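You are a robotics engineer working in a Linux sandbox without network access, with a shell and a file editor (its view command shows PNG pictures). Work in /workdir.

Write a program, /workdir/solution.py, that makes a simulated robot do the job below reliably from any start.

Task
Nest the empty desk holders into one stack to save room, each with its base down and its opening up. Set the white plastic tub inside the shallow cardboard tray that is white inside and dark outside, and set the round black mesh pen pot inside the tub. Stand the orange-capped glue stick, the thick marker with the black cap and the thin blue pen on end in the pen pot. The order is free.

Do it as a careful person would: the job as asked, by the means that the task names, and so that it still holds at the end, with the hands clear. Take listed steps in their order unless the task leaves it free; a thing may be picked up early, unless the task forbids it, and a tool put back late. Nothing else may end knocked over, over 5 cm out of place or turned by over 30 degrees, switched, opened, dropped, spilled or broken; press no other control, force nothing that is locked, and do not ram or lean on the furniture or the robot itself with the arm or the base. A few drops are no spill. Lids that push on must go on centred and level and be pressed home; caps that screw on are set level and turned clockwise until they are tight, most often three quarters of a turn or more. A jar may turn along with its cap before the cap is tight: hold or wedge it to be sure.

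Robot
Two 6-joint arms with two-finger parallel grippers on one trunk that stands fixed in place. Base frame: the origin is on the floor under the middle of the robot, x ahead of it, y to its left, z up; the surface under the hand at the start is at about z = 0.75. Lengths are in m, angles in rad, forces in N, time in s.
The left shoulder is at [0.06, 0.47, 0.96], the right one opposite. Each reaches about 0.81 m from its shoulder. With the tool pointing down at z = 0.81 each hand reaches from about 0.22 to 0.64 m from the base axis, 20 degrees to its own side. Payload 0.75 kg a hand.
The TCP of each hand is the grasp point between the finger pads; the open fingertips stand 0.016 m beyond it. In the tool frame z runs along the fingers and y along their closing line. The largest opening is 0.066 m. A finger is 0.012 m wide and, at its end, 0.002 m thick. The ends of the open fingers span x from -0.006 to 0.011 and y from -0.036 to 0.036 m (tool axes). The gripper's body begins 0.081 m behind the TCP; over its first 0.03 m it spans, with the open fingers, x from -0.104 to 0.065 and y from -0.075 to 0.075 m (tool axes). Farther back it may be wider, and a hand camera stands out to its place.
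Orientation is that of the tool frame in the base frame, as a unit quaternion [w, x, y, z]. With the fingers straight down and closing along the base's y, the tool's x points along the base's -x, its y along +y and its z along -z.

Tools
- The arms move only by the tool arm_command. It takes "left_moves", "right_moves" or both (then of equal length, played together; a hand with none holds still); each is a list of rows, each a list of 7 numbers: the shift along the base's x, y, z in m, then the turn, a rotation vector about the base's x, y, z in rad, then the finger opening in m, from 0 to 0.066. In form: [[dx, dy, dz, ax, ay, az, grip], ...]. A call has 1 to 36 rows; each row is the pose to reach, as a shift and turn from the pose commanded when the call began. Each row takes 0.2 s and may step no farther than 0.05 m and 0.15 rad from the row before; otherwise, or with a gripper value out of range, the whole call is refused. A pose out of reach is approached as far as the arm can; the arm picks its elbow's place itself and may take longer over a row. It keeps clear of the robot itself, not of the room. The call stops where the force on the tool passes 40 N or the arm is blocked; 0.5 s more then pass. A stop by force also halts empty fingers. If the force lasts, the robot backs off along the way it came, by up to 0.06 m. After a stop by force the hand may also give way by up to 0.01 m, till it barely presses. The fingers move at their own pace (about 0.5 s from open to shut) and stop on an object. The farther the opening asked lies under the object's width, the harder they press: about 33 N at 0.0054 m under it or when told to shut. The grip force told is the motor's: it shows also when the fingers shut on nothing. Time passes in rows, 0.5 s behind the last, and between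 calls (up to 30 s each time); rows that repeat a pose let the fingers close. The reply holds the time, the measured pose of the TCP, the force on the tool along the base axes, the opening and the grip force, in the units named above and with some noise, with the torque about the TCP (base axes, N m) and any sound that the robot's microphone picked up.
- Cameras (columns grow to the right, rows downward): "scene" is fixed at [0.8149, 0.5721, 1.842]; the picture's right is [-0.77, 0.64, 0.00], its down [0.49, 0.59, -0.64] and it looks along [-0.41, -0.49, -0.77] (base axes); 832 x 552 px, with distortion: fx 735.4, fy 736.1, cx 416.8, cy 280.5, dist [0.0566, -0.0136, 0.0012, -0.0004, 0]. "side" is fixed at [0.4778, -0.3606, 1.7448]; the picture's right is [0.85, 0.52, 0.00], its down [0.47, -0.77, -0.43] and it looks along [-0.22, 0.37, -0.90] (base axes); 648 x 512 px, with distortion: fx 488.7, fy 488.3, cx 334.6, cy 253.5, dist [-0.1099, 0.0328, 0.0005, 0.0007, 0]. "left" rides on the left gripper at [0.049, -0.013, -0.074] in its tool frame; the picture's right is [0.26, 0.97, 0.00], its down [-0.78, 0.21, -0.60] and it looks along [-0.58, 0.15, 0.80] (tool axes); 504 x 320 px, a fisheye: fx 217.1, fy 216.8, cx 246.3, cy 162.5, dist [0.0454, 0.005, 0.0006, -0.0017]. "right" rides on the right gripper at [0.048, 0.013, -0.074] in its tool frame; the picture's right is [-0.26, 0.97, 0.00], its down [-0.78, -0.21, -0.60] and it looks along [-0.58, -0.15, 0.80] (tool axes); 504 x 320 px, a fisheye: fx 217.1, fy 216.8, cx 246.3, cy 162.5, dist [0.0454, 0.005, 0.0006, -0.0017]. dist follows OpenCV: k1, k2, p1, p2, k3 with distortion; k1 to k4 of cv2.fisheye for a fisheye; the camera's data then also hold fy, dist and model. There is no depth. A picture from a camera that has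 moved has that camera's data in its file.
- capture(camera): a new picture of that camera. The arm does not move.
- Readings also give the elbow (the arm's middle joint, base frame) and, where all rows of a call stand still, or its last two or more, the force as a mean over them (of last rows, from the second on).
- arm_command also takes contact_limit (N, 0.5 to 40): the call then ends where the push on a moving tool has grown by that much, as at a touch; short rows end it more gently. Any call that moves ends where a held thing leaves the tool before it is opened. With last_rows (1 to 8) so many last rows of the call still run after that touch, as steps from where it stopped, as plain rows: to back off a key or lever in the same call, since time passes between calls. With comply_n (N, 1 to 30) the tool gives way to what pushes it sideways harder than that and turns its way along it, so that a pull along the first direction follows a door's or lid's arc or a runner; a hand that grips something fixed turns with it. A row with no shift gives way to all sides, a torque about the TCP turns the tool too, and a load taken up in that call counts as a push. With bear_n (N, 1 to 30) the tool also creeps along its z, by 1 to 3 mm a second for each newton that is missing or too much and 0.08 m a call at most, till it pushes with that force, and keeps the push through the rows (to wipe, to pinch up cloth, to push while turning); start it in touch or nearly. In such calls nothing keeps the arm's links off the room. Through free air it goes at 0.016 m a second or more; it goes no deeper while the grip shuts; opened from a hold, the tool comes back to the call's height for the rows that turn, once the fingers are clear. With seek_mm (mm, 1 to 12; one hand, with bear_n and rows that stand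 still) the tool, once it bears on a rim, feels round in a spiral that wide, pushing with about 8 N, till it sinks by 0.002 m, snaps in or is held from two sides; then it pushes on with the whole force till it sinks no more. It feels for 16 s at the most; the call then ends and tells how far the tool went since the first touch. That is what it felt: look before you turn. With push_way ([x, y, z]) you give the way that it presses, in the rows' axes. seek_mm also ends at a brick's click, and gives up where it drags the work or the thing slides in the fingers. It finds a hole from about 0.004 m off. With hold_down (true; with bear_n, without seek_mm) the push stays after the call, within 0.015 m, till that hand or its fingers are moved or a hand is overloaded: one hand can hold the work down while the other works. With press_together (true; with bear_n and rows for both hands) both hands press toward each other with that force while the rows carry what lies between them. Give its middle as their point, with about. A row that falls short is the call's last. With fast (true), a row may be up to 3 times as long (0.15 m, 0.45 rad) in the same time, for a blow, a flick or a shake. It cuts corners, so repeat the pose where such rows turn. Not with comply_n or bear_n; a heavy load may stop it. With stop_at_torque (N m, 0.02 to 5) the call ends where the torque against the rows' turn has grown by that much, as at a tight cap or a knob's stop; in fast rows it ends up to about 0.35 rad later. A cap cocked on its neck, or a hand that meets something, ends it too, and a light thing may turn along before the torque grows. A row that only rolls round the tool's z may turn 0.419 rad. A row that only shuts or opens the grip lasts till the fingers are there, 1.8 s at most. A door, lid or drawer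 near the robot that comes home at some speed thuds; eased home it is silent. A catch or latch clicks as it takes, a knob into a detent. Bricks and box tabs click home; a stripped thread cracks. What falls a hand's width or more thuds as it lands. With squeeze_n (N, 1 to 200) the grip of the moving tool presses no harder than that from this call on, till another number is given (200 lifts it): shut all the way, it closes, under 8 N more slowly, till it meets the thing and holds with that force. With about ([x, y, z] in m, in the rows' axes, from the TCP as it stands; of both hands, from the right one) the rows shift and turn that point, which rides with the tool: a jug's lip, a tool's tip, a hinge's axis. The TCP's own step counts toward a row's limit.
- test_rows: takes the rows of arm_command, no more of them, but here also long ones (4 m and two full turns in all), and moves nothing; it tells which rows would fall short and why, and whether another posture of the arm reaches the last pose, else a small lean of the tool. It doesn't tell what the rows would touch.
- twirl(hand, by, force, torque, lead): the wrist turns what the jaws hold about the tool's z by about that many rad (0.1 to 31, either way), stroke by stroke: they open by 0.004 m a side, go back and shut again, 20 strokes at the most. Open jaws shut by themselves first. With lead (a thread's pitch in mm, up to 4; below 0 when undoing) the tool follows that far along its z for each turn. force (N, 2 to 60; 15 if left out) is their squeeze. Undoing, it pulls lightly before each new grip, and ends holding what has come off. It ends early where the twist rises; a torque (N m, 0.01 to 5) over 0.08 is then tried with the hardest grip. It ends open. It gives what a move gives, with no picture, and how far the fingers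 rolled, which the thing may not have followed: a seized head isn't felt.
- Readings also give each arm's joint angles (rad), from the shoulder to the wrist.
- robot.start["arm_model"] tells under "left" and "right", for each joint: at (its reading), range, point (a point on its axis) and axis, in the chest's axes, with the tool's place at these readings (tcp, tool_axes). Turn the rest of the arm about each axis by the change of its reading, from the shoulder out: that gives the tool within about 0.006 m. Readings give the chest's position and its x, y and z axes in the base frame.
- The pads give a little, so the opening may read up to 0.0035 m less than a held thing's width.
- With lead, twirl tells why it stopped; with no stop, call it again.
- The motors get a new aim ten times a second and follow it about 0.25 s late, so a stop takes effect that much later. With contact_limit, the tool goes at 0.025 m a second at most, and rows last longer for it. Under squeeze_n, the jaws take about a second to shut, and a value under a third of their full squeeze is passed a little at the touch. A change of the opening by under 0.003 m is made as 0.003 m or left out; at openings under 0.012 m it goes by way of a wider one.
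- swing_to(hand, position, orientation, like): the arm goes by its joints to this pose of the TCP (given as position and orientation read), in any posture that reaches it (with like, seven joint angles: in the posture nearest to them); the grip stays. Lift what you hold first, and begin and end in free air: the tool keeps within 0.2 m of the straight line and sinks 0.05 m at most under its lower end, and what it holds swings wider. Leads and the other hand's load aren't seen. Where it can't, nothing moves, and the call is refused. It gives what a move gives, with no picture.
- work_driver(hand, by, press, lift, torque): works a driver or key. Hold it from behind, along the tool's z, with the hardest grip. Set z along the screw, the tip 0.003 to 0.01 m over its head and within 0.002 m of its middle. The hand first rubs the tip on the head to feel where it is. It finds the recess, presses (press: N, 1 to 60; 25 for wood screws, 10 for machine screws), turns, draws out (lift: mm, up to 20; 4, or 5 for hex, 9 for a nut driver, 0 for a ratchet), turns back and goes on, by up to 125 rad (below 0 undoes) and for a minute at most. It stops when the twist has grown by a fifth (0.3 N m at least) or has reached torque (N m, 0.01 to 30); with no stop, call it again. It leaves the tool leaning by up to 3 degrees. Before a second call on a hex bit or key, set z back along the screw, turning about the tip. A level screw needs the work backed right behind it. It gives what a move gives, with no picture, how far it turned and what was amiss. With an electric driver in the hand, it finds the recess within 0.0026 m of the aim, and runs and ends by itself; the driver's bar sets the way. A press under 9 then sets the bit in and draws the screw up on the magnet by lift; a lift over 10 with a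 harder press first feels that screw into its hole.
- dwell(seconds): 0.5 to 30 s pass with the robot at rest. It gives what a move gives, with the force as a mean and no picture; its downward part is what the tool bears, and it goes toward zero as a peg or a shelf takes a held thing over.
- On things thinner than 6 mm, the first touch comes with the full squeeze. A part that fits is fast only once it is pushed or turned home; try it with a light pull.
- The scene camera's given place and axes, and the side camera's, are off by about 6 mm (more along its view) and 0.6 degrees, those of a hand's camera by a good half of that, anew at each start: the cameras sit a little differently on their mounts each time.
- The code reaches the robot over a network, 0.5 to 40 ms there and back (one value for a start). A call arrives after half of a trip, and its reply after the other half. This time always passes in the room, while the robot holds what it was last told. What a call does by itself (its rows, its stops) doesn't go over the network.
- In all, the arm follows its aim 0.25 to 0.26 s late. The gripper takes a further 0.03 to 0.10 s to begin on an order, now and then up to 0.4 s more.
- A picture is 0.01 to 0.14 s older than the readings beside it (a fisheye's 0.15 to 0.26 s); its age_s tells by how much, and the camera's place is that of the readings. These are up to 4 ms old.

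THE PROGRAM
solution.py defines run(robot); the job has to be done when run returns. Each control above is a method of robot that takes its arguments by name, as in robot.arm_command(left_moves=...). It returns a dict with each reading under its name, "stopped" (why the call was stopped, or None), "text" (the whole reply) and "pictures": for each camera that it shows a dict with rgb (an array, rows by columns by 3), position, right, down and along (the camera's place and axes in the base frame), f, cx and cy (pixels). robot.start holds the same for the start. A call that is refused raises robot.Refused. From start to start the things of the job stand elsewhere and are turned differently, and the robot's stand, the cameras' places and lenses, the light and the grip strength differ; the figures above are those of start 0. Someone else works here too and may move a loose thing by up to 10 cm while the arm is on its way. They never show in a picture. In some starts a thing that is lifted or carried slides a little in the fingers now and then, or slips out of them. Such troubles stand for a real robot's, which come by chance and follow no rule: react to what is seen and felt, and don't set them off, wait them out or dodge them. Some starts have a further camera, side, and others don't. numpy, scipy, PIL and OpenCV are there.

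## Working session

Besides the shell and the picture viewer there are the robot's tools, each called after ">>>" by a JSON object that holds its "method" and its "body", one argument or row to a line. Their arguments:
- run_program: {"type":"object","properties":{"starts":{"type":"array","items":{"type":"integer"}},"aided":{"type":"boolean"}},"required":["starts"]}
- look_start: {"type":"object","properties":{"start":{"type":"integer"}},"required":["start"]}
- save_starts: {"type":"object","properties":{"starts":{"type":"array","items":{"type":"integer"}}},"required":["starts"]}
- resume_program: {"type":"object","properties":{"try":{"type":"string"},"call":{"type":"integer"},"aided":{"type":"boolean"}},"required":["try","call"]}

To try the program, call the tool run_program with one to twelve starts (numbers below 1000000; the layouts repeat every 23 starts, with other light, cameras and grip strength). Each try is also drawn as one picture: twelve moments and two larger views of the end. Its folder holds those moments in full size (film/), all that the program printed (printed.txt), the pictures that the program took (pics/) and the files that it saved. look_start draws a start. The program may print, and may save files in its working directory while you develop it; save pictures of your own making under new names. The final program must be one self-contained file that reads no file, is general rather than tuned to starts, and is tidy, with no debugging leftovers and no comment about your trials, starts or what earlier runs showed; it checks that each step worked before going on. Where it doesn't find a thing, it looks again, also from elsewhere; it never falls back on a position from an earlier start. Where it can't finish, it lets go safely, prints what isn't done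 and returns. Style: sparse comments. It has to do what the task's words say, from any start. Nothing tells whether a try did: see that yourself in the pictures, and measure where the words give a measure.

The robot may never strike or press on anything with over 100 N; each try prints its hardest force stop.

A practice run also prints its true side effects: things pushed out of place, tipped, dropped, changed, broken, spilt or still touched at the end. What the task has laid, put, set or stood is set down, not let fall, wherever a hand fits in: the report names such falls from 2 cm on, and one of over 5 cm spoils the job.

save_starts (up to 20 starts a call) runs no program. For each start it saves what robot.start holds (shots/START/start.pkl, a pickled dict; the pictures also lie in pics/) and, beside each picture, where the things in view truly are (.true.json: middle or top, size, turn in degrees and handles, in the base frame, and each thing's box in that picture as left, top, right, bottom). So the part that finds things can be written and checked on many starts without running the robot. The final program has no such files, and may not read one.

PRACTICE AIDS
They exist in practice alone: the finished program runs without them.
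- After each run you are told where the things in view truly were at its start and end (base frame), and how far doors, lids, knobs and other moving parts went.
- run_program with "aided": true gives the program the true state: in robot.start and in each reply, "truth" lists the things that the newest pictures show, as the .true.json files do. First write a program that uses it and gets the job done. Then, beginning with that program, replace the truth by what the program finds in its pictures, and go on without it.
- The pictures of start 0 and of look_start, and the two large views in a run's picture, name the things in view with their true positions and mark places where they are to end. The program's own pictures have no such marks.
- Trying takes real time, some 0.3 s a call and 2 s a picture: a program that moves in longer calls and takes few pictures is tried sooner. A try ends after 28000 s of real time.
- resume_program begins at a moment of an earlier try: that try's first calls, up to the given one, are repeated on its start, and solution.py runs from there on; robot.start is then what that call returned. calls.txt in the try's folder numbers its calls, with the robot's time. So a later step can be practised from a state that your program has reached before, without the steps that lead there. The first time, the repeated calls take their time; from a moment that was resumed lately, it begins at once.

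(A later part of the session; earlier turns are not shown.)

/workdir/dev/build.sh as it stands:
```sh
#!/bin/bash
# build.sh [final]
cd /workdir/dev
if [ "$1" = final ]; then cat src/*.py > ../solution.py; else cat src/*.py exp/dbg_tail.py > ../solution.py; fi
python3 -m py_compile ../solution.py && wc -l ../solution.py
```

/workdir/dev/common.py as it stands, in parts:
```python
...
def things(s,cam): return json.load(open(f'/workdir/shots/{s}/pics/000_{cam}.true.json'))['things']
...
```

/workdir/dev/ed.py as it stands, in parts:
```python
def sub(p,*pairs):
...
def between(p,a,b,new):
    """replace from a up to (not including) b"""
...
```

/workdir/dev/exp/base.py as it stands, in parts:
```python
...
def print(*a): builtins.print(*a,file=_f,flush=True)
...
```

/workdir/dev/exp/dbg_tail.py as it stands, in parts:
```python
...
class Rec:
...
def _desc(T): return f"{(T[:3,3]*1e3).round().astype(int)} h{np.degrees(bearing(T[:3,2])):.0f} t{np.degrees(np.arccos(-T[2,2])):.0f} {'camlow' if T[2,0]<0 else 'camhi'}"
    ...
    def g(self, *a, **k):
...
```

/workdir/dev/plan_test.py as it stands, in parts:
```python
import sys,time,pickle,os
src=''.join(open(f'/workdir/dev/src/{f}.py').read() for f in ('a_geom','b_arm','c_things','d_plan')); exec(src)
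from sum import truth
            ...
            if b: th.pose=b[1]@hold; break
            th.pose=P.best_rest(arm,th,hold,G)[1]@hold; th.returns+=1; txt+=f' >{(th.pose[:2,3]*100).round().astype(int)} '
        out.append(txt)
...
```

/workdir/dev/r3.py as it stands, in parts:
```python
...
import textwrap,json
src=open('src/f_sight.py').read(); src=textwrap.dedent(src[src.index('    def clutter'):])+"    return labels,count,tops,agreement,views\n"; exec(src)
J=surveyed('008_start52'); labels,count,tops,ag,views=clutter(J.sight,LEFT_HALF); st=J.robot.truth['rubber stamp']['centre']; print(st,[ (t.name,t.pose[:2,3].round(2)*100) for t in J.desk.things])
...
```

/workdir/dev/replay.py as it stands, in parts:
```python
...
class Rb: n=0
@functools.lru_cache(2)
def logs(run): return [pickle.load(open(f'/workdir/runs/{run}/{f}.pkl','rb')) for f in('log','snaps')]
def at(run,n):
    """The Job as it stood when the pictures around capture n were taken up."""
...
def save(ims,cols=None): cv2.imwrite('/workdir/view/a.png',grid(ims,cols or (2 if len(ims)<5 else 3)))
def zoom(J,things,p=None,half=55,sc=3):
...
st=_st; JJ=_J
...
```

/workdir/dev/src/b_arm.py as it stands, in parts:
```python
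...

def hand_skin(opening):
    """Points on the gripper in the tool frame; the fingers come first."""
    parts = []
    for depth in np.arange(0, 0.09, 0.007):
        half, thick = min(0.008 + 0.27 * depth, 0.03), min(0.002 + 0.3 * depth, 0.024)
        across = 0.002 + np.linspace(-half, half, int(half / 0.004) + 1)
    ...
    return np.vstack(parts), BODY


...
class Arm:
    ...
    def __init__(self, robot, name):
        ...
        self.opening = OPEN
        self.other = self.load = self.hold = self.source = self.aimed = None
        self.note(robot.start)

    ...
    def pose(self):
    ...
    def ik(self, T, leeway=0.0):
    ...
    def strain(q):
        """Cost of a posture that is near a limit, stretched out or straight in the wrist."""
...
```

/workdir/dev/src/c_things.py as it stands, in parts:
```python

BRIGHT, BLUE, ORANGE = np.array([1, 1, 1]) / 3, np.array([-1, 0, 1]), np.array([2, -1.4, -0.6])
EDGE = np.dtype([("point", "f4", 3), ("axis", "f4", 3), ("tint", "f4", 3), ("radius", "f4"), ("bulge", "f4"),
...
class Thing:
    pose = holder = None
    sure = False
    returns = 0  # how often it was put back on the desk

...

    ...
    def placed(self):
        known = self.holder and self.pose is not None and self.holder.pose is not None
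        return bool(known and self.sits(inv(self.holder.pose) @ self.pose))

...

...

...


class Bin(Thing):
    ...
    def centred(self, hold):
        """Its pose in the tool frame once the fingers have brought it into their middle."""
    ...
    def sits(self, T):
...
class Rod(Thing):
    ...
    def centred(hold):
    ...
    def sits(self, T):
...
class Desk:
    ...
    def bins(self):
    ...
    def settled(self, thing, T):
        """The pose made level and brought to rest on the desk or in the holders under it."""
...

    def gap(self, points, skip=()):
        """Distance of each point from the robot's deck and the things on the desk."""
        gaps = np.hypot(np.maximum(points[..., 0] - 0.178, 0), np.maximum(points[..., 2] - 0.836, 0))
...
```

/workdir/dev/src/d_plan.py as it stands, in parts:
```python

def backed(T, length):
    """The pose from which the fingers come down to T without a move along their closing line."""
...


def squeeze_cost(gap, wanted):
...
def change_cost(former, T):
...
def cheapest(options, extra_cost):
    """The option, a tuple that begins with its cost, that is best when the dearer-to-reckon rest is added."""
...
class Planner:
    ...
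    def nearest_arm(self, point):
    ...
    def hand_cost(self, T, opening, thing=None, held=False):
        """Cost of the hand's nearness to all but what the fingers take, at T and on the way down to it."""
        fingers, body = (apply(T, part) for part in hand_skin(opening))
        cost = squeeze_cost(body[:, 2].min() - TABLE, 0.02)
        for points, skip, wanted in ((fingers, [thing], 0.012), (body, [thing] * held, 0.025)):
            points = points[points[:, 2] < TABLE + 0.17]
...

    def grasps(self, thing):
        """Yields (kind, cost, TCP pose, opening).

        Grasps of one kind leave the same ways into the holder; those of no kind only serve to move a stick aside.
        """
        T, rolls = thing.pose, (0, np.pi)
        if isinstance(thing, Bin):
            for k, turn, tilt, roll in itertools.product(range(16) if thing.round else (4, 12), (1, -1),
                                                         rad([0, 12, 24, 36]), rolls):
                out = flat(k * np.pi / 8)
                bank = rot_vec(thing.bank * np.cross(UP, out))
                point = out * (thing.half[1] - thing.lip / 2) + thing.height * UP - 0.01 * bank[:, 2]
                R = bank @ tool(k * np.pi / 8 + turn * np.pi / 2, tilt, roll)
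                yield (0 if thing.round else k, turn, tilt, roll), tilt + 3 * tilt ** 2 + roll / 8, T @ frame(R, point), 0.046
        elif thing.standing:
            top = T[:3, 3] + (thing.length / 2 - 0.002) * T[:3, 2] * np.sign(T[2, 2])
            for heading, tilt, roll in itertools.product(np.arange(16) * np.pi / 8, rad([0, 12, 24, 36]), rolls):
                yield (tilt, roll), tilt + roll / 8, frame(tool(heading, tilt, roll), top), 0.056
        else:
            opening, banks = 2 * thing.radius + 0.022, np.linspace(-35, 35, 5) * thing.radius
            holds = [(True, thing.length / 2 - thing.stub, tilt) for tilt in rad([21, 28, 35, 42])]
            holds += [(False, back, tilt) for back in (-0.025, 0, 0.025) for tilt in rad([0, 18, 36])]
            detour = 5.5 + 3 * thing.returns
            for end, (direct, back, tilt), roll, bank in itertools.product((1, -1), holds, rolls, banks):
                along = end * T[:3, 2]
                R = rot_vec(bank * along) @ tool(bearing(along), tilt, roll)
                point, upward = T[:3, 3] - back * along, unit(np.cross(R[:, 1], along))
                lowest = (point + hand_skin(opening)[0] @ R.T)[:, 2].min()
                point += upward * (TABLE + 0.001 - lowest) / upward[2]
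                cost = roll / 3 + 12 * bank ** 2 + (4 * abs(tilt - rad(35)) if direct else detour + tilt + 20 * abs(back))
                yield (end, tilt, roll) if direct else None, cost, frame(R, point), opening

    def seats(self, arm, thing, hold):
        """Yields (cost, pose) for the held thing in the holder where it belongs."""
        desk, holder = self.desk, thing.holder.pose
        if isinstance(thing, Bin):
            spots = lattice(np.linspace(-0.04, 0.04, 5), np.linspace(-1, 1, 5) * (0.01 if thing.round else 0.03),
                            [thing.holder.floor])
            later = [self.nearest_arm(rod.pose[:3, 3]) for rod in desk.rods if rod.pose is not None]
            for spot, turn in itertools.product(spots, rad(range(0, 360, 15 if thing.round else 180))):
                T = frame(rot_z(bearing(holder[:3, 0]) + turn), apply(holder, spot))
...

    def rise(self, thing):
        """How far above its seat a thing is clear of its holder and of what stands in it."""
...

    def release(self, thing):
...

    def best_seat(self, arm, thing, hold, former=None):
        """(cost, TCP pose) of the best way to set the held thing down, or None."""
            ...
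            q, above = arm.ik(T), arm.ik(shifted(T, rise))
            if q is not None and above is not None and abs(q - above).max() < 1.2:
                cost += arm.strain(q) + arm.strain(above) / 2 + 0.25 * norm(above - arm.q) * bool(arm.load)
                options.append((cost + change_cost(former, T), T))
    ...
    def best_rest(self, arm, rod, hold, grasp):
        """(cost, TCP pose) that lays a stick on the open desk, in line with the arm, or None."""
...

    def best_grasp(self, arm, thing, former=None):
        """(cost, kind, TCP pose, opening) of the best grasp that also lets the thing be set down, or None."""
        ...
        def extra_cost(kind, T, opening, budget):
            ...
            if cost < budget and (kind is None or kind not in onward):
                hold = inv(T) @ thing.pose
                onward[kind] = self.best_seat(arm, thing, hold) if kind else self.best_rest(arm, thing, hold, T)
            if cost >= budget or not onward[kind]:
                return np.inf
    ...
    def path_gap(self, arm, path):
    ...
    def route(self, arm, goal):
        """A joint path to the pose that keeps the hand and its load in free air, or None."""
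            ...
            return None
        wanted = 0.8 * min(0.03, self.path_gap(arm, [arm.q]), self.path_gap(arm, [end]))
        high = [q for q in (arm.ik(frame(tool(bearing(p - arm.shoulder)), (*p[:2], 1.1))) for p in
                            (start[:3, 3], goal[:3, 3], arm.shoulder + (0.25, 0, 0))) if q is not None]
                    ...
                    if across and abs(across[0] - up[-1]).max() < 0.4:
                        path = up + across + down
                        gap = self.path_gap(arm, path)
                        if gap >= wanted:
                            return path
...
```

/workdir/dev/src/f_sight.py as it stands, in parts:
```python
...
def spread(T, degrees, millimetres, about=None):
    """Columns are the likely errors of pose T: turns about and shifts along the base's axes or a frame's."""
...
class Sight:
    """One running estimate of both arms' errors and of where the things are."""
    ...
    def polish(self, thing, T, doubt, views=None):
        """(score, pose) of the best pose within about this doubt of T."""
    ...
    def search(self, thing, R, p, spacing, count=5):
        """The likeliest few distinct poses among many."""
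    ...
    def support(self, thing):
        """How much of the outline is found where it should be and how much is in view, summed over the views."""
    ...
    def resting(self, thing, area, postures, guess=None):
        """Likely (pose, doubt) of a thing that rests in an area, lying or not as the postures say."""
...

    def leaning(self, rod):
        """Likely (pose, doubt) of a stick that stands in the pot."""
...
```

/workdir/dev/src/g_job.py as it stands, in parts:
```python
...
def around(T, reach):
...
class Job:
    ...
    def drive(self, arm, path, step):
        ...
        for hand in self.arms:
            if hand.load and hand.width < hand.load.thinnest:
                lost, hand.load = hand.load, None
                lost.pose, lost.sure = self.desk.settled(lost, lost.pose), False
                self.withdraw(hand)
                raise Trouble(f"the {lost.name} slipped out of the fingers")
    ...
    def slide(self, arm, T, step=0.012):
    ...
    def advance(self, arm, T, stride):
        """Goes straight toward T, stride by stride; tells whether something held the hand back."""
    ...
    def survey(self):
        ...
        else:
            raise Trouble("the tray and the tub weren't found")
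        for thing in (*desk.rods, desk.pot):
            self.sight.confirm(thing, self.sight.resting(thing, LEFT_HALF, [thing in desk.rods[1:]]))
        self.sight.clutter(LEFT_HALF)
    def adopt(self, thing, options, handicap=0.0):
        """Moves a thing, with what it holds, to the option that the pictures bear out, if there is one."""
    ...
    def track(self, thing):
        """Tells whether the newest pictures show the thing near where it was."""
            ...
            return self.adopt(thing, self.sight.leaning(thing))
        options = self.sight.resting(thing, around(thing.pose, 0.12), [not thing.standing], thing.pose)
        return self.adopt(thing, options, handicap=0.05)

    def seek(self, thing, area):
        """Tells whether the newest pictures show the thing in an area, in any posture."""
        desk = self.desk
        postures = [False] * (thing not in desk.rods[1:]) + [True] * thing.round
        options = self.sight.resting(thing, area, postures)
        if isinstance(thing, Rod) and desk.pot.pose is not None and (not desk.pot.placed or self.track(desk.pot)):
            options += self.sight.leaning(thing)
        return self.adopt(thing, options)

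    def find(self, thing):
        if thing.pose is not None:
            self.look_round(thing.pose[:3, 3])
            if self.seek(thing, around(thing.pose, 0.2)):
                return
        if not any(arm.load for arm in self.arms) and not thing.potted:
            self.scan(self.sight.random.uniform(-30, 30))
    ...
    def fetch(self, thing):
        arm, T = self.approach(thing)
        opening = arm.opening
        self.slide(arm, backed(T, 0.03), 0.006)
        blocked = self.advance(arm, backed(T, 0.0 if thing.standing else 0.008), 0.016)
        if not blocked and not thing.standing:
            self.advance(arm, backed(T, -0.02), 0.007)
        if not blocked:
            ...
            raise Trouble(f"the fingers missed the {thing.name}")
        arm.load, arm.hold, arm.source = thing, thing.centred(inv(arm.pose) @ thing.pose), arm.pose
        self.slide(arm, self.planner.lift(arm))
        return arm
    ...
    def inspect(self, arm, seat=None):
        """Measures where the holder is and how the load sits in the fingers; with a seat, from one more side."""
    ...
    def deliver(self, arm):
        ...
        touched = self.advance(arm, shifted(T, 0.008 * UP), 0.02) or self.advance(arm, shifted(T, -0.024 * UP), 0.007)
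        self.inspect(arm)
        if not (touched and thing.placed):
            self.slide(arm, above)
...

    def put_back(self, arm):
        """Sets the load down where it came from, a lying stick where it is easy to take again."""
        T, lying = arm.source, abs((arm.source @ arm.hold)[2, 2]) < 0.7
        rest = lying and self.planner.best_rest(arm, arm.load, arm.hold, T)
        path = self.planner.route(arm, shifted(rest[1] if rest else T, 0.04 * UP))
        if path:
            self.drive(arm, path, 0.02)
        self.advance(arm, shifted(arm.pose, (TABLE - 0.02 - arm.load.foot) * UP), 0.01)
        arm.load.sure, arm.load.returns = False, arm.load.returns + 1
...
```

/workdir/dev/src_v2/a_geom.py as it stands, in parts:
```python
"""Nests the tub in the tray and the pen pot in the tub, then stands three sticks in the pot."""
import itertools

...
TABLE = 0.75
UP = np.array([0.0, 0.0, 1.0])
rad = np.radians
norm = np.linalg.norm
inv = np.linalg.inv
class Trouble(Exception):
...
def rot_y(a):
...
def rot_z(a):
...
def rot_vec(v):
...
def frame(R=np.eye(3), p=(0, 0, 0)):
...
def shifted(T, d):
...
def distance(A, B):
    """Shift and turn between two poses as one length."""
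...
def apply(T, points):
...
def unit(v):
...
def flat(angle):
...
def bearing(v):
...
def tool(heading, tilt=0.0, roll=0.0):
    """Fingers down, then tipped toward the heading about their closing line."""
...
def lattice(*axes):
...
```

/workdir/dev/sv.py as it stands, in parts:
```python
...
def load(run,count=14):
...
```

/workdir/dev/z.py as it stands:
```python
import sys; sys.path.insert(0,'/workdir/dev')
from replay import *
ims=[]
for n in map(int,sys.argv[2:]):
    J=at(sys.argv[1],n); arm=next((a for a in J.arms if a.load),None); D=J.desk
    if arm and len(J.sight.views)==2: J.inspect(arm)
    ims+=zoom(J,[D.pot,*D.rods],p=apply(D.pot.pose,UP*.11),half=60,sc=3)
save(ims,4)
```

```bash
cd /workdir/dev; cp -r src src_v3; cat > /tmp/e.py <<'EOF'
import sys; sys.path.insert(0,'/workdir/dev')
from ed import *
sub('b_arm.py','self.other = self.load = self.hold = self.source = self.aimed = None','self.other = self.load = self.hold = self.aimed = None')
sub('c_things.py','''    pose = holder = None
    sure = False
''','''    pose = holder = home = None
    sure = fell = False
''',
'''        return bool(known and self.sits(''','''        return bool(known and not self.fell and self.sits(''',
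'''    def gap(self, points, skip=()):
        """Distance of each point from the robot's''','''    def propped(self, thing):
        return distance(thing.pose, self.settled(thing, thing.pose)) > 0.012

    def relief(self, skip):
        """Heights of the holders' walls on a grid of cells, with the base's origin in the middle."""
        heights = np.full((800, 800), TABLE, np.float32)
        for thing in set(self.bins()) - {skip}:
            points = apply(thing.pose, thing.skin)
            np.maximum.at(heights, tuple(np.int32(points[:, :2] / CELL + 400).T), points[:, 2])
        return cv2.dilate(heights, np.ones((3, 3)))

    def gap(self, points, skip=()):
        """Distance of each point from the robot's''',
'''BRIGHT, BLUE''','''CELL = 0.004
BRIGHT, BLUE''')

between('d_plan.py','    def grasps(self','    def rise(self','''    def grasps(self, thing):
        """Yields (kind, cost, TCP pose, opening).

        Grasps of one kind leave the same ways into the holder; those of no kind only serve to move a thing aside.
        """
        if isinstance(thing, Bin):
            return self.rim_grasps(thing)
        stout = thing is self.desk.glue and thing.standing
        return itertools.chain(self.top_grasps(thing) if stout else [],
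                               [] if stout and not self.desk.propped(thing) else self.side_grasps(thing))

    @staticmethod
    def rim_grasps(thing):
        tipped = thing.round and thing.pose[2, 2] < 0.95
        for k, turn, tilt, roll in itertools.product(range(16) if thing.round else (4, 12), (1, -1),
                                                     rad(range(0, 73 if tipped else 37, 12)), ROLLS):
            out = flat(k * np.pi / 8)
            bank = rot_vec(thing.bank * np.cross(UP, out))
            # Flat fingers slanted across a curved wall only hold it near their tips.
            depth = max(0.01 - 0.013 * tilt * thing.round, 0.002)
            point = out * (thing.half[1] - thing.lip / 2) + thing.height * UP - depth * bank[:, 2]
            T = thing.pose @ frame(bank @ tool(k * np.pi / 8 + turn * np.pi / 2, tilt, roll), point)
            cost = tilt + 3 * tilt ** 2 + roll / 8
            yield (0 if thing.round else k, turn, tilt, roll), cost, T, 0.046
            if tipped:
                yield None, cost + 2 + 3 * thing.returns, T, 0.046

    @staticmethod
    def top_grasps(rod):
        up = rod.pose[:3, 2] * np.sign(rod.pose[2, 2])
        top = frame(rot_vec(np.cross(UP, up)), rod.pose[:3, 3] + (rod.length / 2 - 0.002) * up)
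        for heading, tilt, roll, opening in itertools.product(np.arange(16) * np.pi / 8, rad([0, 12, 24, 36]), ROLLS,
                                                              (0.056, 0.036)):
            yield (tilt, roll), tilt + roll / 8 + 60 * (0.056 - opening), top @ frame(tool(heading, tilt, roll)), opening

    @staticmethod
    def side_grasps(rod):
        holds = [(True, rod.length / 2 - rod.stub, tilt) for tilt in rad([21, 28, 35, 42])]
        holds += [(False, back, tilt) for back in (-0.025, 0, 0.025, 0.045) for tilt in rad([0, 18, 36])
                  if back < rod.length / 2 - rod.stub]
        steep = np.arcsin(min(abs(rod.pose[2, 2]), 1))
        banks = np.linspace(-1, 1, 5 if steep < 0.2 else 15) * min(35 * rod.radius + 2 * steep, 2.9)
        for end, (direct, back, tilt), roll, bank, slack in itertools.product((1, -1), holds, ROLLS, banks, (0.022, 0.012)):
            along, opening = end * rod.pose[:3, 2], 2 * rod.radius + slack
            R = rot_vec(bank * along) @ tool(bearing(along), tilt + steep * np.sign(along[2]), roll)
            point, outward = rod.pose[:3, 3] - back * along, unit(np.cross(R[:, 1], along))
            outward *= -np.sign(outward @ R[:, 2])
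            fingers = hand_skin(opening)[0] @ R.T
            off_desk = (TABLE + 0.001 - point[2] - fingers[:, 2].min()) / max(outward[2], 0.3)
            point += outward * max(off_desk, -(fingers @ outward).min() - max(rod.radius, 0.008))
            cost = roll / 3 + 12 * R[2, 1] ** 2 + 150 * (0.022 - slack)
            cost += 4 * abs(tilt - rad(35)) if direct else 5.5 + 3 * rod.returns + tilt + 20 * abs(back)
            yield (end, tilt, roll) if direct else None, cost, frame(R, point), opening

    @staticmethod
    def upright(hold):
        """The turn of a held stick that stands with its gripped end up and the fingers pointing along x."""
        up = hold[:3, 2] * (1 if hold[:3, 2] @ hold[:3, 3] < 0 else -1)
        ahead = unit(UP - up[2] * up) if abs(up[2]) < 0.99 else unit(np.cross(up, [0, 1, 0]))
        return np.array([ahead, np.cross(up, ahead), up]) @ hold[:3, :3]

    def seats(self, arm, thing, hold):
        """Yields (cost, pose) for the held thing in the holder where it belongs."""
        desk, holder = self.desk, thing.holder.pose
        if isinstance(thing, Bin):
            spots = lattice(np.linspace(-0.04, 0.04, 5), np.linspace(-1, 1, 5) * (0.01 if thing.round else 0.03),
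                            [thing.holder.floor])
            later = [self.nearest_arm(rod.pose[:3, 3]) for rod in desk.rods if rod.pose is not None]
            for spot, turn in itertools.product(spots, rad(range(0, 360, 15 if thing.round else 180))):
                T = frame(rot_z(bearing(holder[:3, 0]) + turn), apply(holder, spot))
                stretch = max(norm(T[:2, 3] - user.shoulder[:2]) for user in later + [arm])
                yield abs(spot) @ (7, 60 if thing.round else 20, 0) + 40 * max(stretch - 0.6, 0), T
            return
        floor = holder[:3, 3] + thing.holder.floor * UP
        stout = thing is desk.glue
        radii = (0.01, 0.014) if stout else (0.007, 0.014, 0.021)
        spots = [r * flat(a) for r in radii for a in np.arange(16) * np.pi / 8]
        headings = bearing(floor - arm.shoulder) + rad(np.arange(-60, 61, 15))
        for heading, lean in itertools.product(headings, [0] if stout else rad([0, 6, 12])):
            R = rot_z(heading) @ rot_y(lean)
            poses = [frame(R @ self.upright(hold), floor + spot + R[:, 2] * thing.length / 2) for spot in spots]
            gaps = desk.gap(np.array([apply(T, thing.skin) for T in poses]), [thing]).min(1)
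            for gap, spot, T in zip(gaps, spots, poses):
                cost = squeeze_cost(gap, 0.012) + 2 * lean + 300 * (radii[-1] - norm(spot)) * stout
                if cost < np.inf:
                    yield cost, T

    def rests(self, arm, thing, hold):
        """Yields (cost, pose) for the held thing on the open desk; a lying stick is in line with the arm."""
        if not thing.round:
            yield 0, thing.home
            return
        ways = [] if thing in self.desk.rods[1:] else [(turn, 0) for turn in rad(range(0, 360, 30))]
        if isinstance(thing, Rod):
            ways += [(turn, np.pi / 2) for turn in rad([-20, 0, 20, 160, 180, 200])]
        beside = self.desk.tray.pose[1, 3] + arm.side * np.array([0.22, 0.26, 0.3])
        for spot, (turn, pitch) in itertools.product(lattice((0.38, 0.43, 0.48), beside, [0]), ways):
            R = rot_z(bearing(spot - arm.shoulder) + turn) @ rot_y(pitch)
            T = self.desk.settled(thing, frame(R @ self.upright(hold) if isinstance(thing, Rod) else R, spot))
            skin = apply(T, thing.skin[::3])
            lane = np.vstack([skin, skin + 0.04 * unit(arm.shoulder - spot) * (1, 1, 0)])
            cost = squeeze_cost(self.desk.gap(lane, [thing]).min(), 0.06) + 6 * abs(spot[0] - 0.43)
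            yield cost + pitch * abs(np.sin(turn)), T

''')
between('d_plan.py','    def best_seat(self','    def best_grasp(self','''    def best_seat(self, arm, thing, hold, former=None, aside=False):
        """(cost, TCP pose) of the best way to set the held thing down, or None."""
        options, rise = [], (0.04 if aside else self.rise(thing)) * UP
        for cost, seat in (self.rests if aside else self.seats)(arm, thing, hold):
            T = seat @ inv(hold)
            q, above = arm.ik(T), arm.ik(shifted(T, rise))
            if q is not None and above is not None and abs(q - above).max() < 1.2:
                cost += arm.strain(q) + arm.strain(above) / 2 + 0.25 * norm(above - arm.q) * bool(arm.load)
                options.append((cost + change_cost(former, T), T))
        options = sorted(options, key=lambda option: option[0])[:150]
        return cheapest(options, lambda T, _: self.hand_cost(T, self.release(thing), thing, True))

''')
sub('d_plan.py','''                hold = inv(T) @ thing.pose
                onward[kind] = self.best_seat(arm, thing, hold) if kind else self.best_rest(arm, thing, hold, T)
''','''                onward[kind] = self.best_seat(arm, thing, inv(T) @ thing.pose, aside=kind is None)
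''',
'''            if q is not None and above is not None and abs(q - above).max() < 1.2:
                cost += arm.strain(q) + arm.strain(above) / 2 + 0.1''','''            if q is not None and above is not None and abs(q - above).max() < 1.2 and abs(T[2, 1]) < 0.75:
                cost += arm.strain(q) + arm.strain(above) / 2 + 0.1''',
'''def backed(T, length):''','''ROLLS = (0, np.pi)


def backed(T, length):''',
'''        wanted = 0.8 * min(0.03, self.path_gap(arm, [arm.q]), self.path_gap(arm, [end]))
''','''        wanted = 0.8 * np.clip(self.path_gap(arm, [end]), 0.006, 0.03)
        tight = max(0.03 - self.path_gap(arm, [arm.q]), 0)
''',
'''                        path = up + across + down
                        gap = self.path_gap(arm, path)
''','''                        path = up + across + down
                        gap = min(self.path_gap(arm, up) + tight, self.path_gap(arm, across + down))
''',
'''        cost = squeeze_cost(body[:, 2].min() - TABLE, 0.02)
''','''        cost = squeeze_cost(body[:, 2].min() - TABLE, 0.02) + squeeze_cost(fingers[:, 2].min() - TABLE + 0.012, 0.006)
''')
sub('b_arm.py','def hand_skin(opening):','@functools.lru_cache\ndef hand_skin(opening):')
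sub('a_geom.py','import itertools','import functools\nimport itertools')

sub('f_sight.py','''    def leaning(self, rod):''','''    def toppled(self, thing, area):
        """Likely (pose, doubt) of a fallen thing that lies on or against the wall of a holder."""
        relief, spacing = self.desk.relief(thing), 0.007 if thing.round else 0.02
        grid, skin = lattice(*[np.arange(low, high, spacing) for low, high in zip(*area)]), thing.skin
        turns = Rotation.random(700, 0)
        if not thing.round:
            turns = Rotation.from_rotvec(0.2 * turns.as_rotvec()) * Rotation.from_matrix(thing.pose[:3, :3])
        R, p = [], []
        for turn in turns.as_matrix():
            points = (skin @ turn.T)[::len(skin) // 50]
            cells = np.int32((grid[:, None] + points[:, :2]) / CELL + 400)
            heights = (relief[cells[..., 0], cells[..., 1]] - points[:, 2]).max(1)
            raised = heights + points[:, 2].min() - TABLE
            p.append(np.c_[grid, heights][(raised > 0.001) & (raised < 0.06)])
            R.append(np.broadcast_to(turn, (len(p[-1]), 3, 3)))
        found = self.search(thing, np.concatenate(R), np.concatenate(p), spacing, count=6)
        scored = [self.polish(thing, T, spread(T, (6, 6, 6), [1000 * spacing] * 3)) for T in found]
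        return [(T, spread(T, (4, 4, 4), (6, 6, 6))) for _, T in sorted(scored, key=lambda option: -option[0])[:2]]

    def leaning(self, rod):''')

sub('g_job.py','''            if hand.load and hand.width < hand.load.thinnest:
                lost, hand.load = hand.load, None
                lost.pose, lost.sure = self.desk.settled(lost, lost.pose), False
''','''            if hand.load and (hand.width < hand.load.thinnest or hand is arm and "left the tool" in str(stopped)):
                lost, hand.load = hand.load, None
                lost.pose, lost.sure, lost.fell = self.desk.settled(lost, lost.pose), False, True
''',
'''            raise Trouble("the tray and the tub weren't found")
''','''            raise Trouble("the tray and the tub weren't found")
        desk.tub.home = desk.tub.pose
''',
'''        options = self.sight.resting(thing, around(thing.pose, 0.12)''','''        if self.desk.propped(thing):
            return self.adopt(thing, [(thing.pose, spread(thing.pose, (2, 2, 2), (4, 4, 2)))])
        options = self.sight.resting(thing, around(thing.pose, 0.12)''')
between('g_job.py','    def seek(self','    def find(self','''    def seek(self, thing, area):
        """Tells whether the newest pictures show the thing in an area, in any posture."""
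        desk, sight = self.desk, self.sight
        for other in desk.bins():
            if other is not thing and sight.support(other)[1] > 0.6 and not any(arm.load is other for arm in self.arms):
                self.track(other)
        options = sight.resting(thing, area, [False] * (thing not in desk.rods[1:]) + [True] * thing.round)
        options += [(T, spread(T, (5, 5, 5), (8, 8, 8))) for T, _ in options[:1]]
        if thing is not desk.tray and thing.pose is not None:
            options += sight.toppled(thing, around(thing.pose, 0.18))
        if isinstance(thing, Rod) and desk.pot.pose is not None:
            options += sight.leaning(thing)
        return self.adopt(thing, options)

''')
sub('g_job.py','''        opening = arm.opening
        self.slide(arm, backed(T, 0.03), 0.006)
        blocked = self.advance(arm, backed(T, 0.0 if thing.standing else 0.008), 0.016)
        if not blocked and not thing.standing:
''','''        opening, low = arm.opening, T[2, 3] < TABLE + 0.036 and not self.desk.propped(thing)
        self.slide(arm, backed(T, 0.03), 0.006)
        blocked = self.advance(arm, backed(T, 0.008 * low), 0.016)
        if low and not blocked:
''',
'''        arm.load, arm.hold, arm.source = thing, thing.centred(inv(arm.pose) @ thing.pose), arm.pose
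''','''        arm.load, arm.hold, thing.fell = thing, thing.centred(inv(arm.pose) @ thing.pose), False
''',
'''        self.inspect(arm)
        if not (touched''','''        if isinstance(thing, Bin):
            self.inspect(arm)
        if not (touched''')
between('g_job.py','    def put_back(self','''        self.advance(arm, shifted(arm.pose, (TABLE''','''    def put_back(self, arm):
        """Sets the load down where it is easy to take again or, with no way there, right under the hand."""
        rest = self.planner.best_seat(arm, arm.load, arm.hold, aside=True)
        path = rest and self.planner.route(arm, shifted(rest[1], 0.04 * UP))
        if path:
            self.drive(arm, path, 0.02)
''')
sub('/workdir/dev/plan_test.py','P.best_rest(arm,th,hold,G)','P.best_seat(arm,th,hold,aside=True)')
EOF
python3 /tmp/e.py;  time (python3 plan_test.py 18 1 6 7 > /tmp/a.txt & python3 plan_test.py 8 13 0 2 > /tmp/b.txt; wait); cat /tmp/a.txt /tmp/b.txt
cat > /tmp/t.py <<'EOF'
import sys; sys.path.insert(0,'/workdir/dev')
from replay import *
J=at('013_start75',76); D=J.desk; D.pot.fell=True; t=time.time(); ev=J.sight.evidence
def e(x,*a): v=ev(x,*a); x is D.pot and print(st(x),round(v,2)); return v
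J.sight.evidence=e
print(J.seek(D.pot,around(D.pot.pose,.2)),st(D.pot),st(D.tub),time.time()-t); save(zoom(J,D.things[:3],p=apply(D.pot.pose,UP*.05),half=90,sc=2),4)
t=time.time(); g=J.planner.best_grasp(J.arms[0],D.pot); print(g and (g[0],g[1],_desc(g[2]) if '_desc' in globals() else g[2].round(2)),time.time()-t)
EOF
python3 /tmp/t.py
```

```text
18|r4.4 t19 h0|l5.3 t36 h0|l6.8 t36 h0|l10.2 t27 h7|l2.3 t36 h0
 1|r2.8 t19 h0|l2.6 t24 h0|l4.9 t24 h0|l4.4 t27 h1|l5.8 t 5 h0 >[43 14] l6.4 t30 h0
 6|r1.1 t19 h0|l1.0 t12 h0|l3.8 t24 h0|l6.1 t 9 h0 >[43 26] l3.0 t36 h0|l2.3 t30 h0
 7|r0.3 t19 h0|l1.0 t12 h0|l3.8 t24 h0|l2.3 t29 h0|l5.8 t 5 h0 >[43 23] l3.0 t43 h0
 8|r0.3 t19 h0|l1.1 t12 h0|l3.7 t24 h0|l6.8 t 9 h0 >[38 19] l2.6 t29 h0|l1.6 t42 h0
13|r0.5 t19 h0|l0.4 t 0 h0|l3.3 t 0 h0|l3.7 t21 h1|l5.3 t35 h0
 0|r1.6 t19 h0|l1.3 t12 h0|l4.2 t24 h0|l1.7 t35 h0|l2.4 t43 h0
 2|r1.5 t19 h0|l0.7 t 0 h0|l3.4 t24 h0|l4.6 t27 h0|l0.8 t35 h0
pen pot @[310 125 789] lean 90 sup 1.11/3.42 err [-30   9 -40] tilt 33 -0.32
pen pot @[340 109 789] lean 90 sup 1.13/3.32 err [  0  -7 -40] tilt 33 -0.26
pen pot @[346  97 802] lean 0 sup 1.32/3.60 err [  6 -19 -27] tilt 33 -0.18
pen pot @[310 124 791] lean 88 sup 1.17/3.45 err [-30   8 -38] tilt 33 -0.27
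pen pot @[341 118 831] lean 30 sup 2.49/3.48 err [1 2 2] tilt 33 1.04
pen pot @[339 112 834] lean 35 sup 2.25/3.23 err [-1 -4  5] tilt 33 0.9
True pen pot @[341 118 831] lean 30 sup 2.49/3.48 err [1 2 2] tilt 33 white tub @[441 -11 802] lean 0 sup 2.70/2.90 err [2 2 0] tilt 0 15.891463279724121
(np.float64(1.369435481736552), (0, 1, np.float64(0.4188790204786391), 0), array([[-0.42,  0.89,  0.19,  0.31],
       [ 0.9 ,  0.4 ,  0.15,  0.08],
       [ 0.06,  0.23, -0.97,  0.86],
       [ 0.  ,  0.  ,  0.  ,  1.  ]])) 0.3921627998352051
real	0m19.617s
user	0m36.441s
sys	0m0.140s
```

View /workdir/view/a.png

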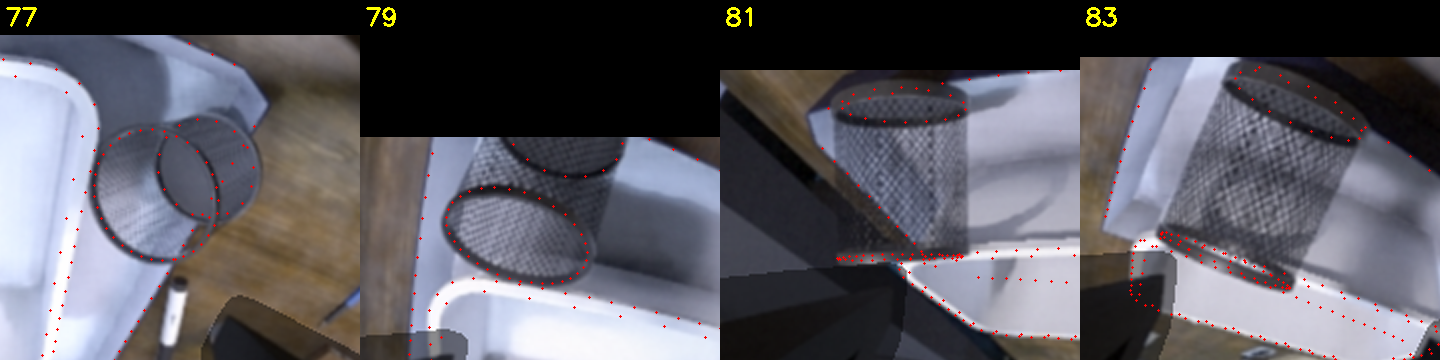

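```bash
cd /workdir/dev; ./build.sh
```

```text
1571 ../solution.py
```

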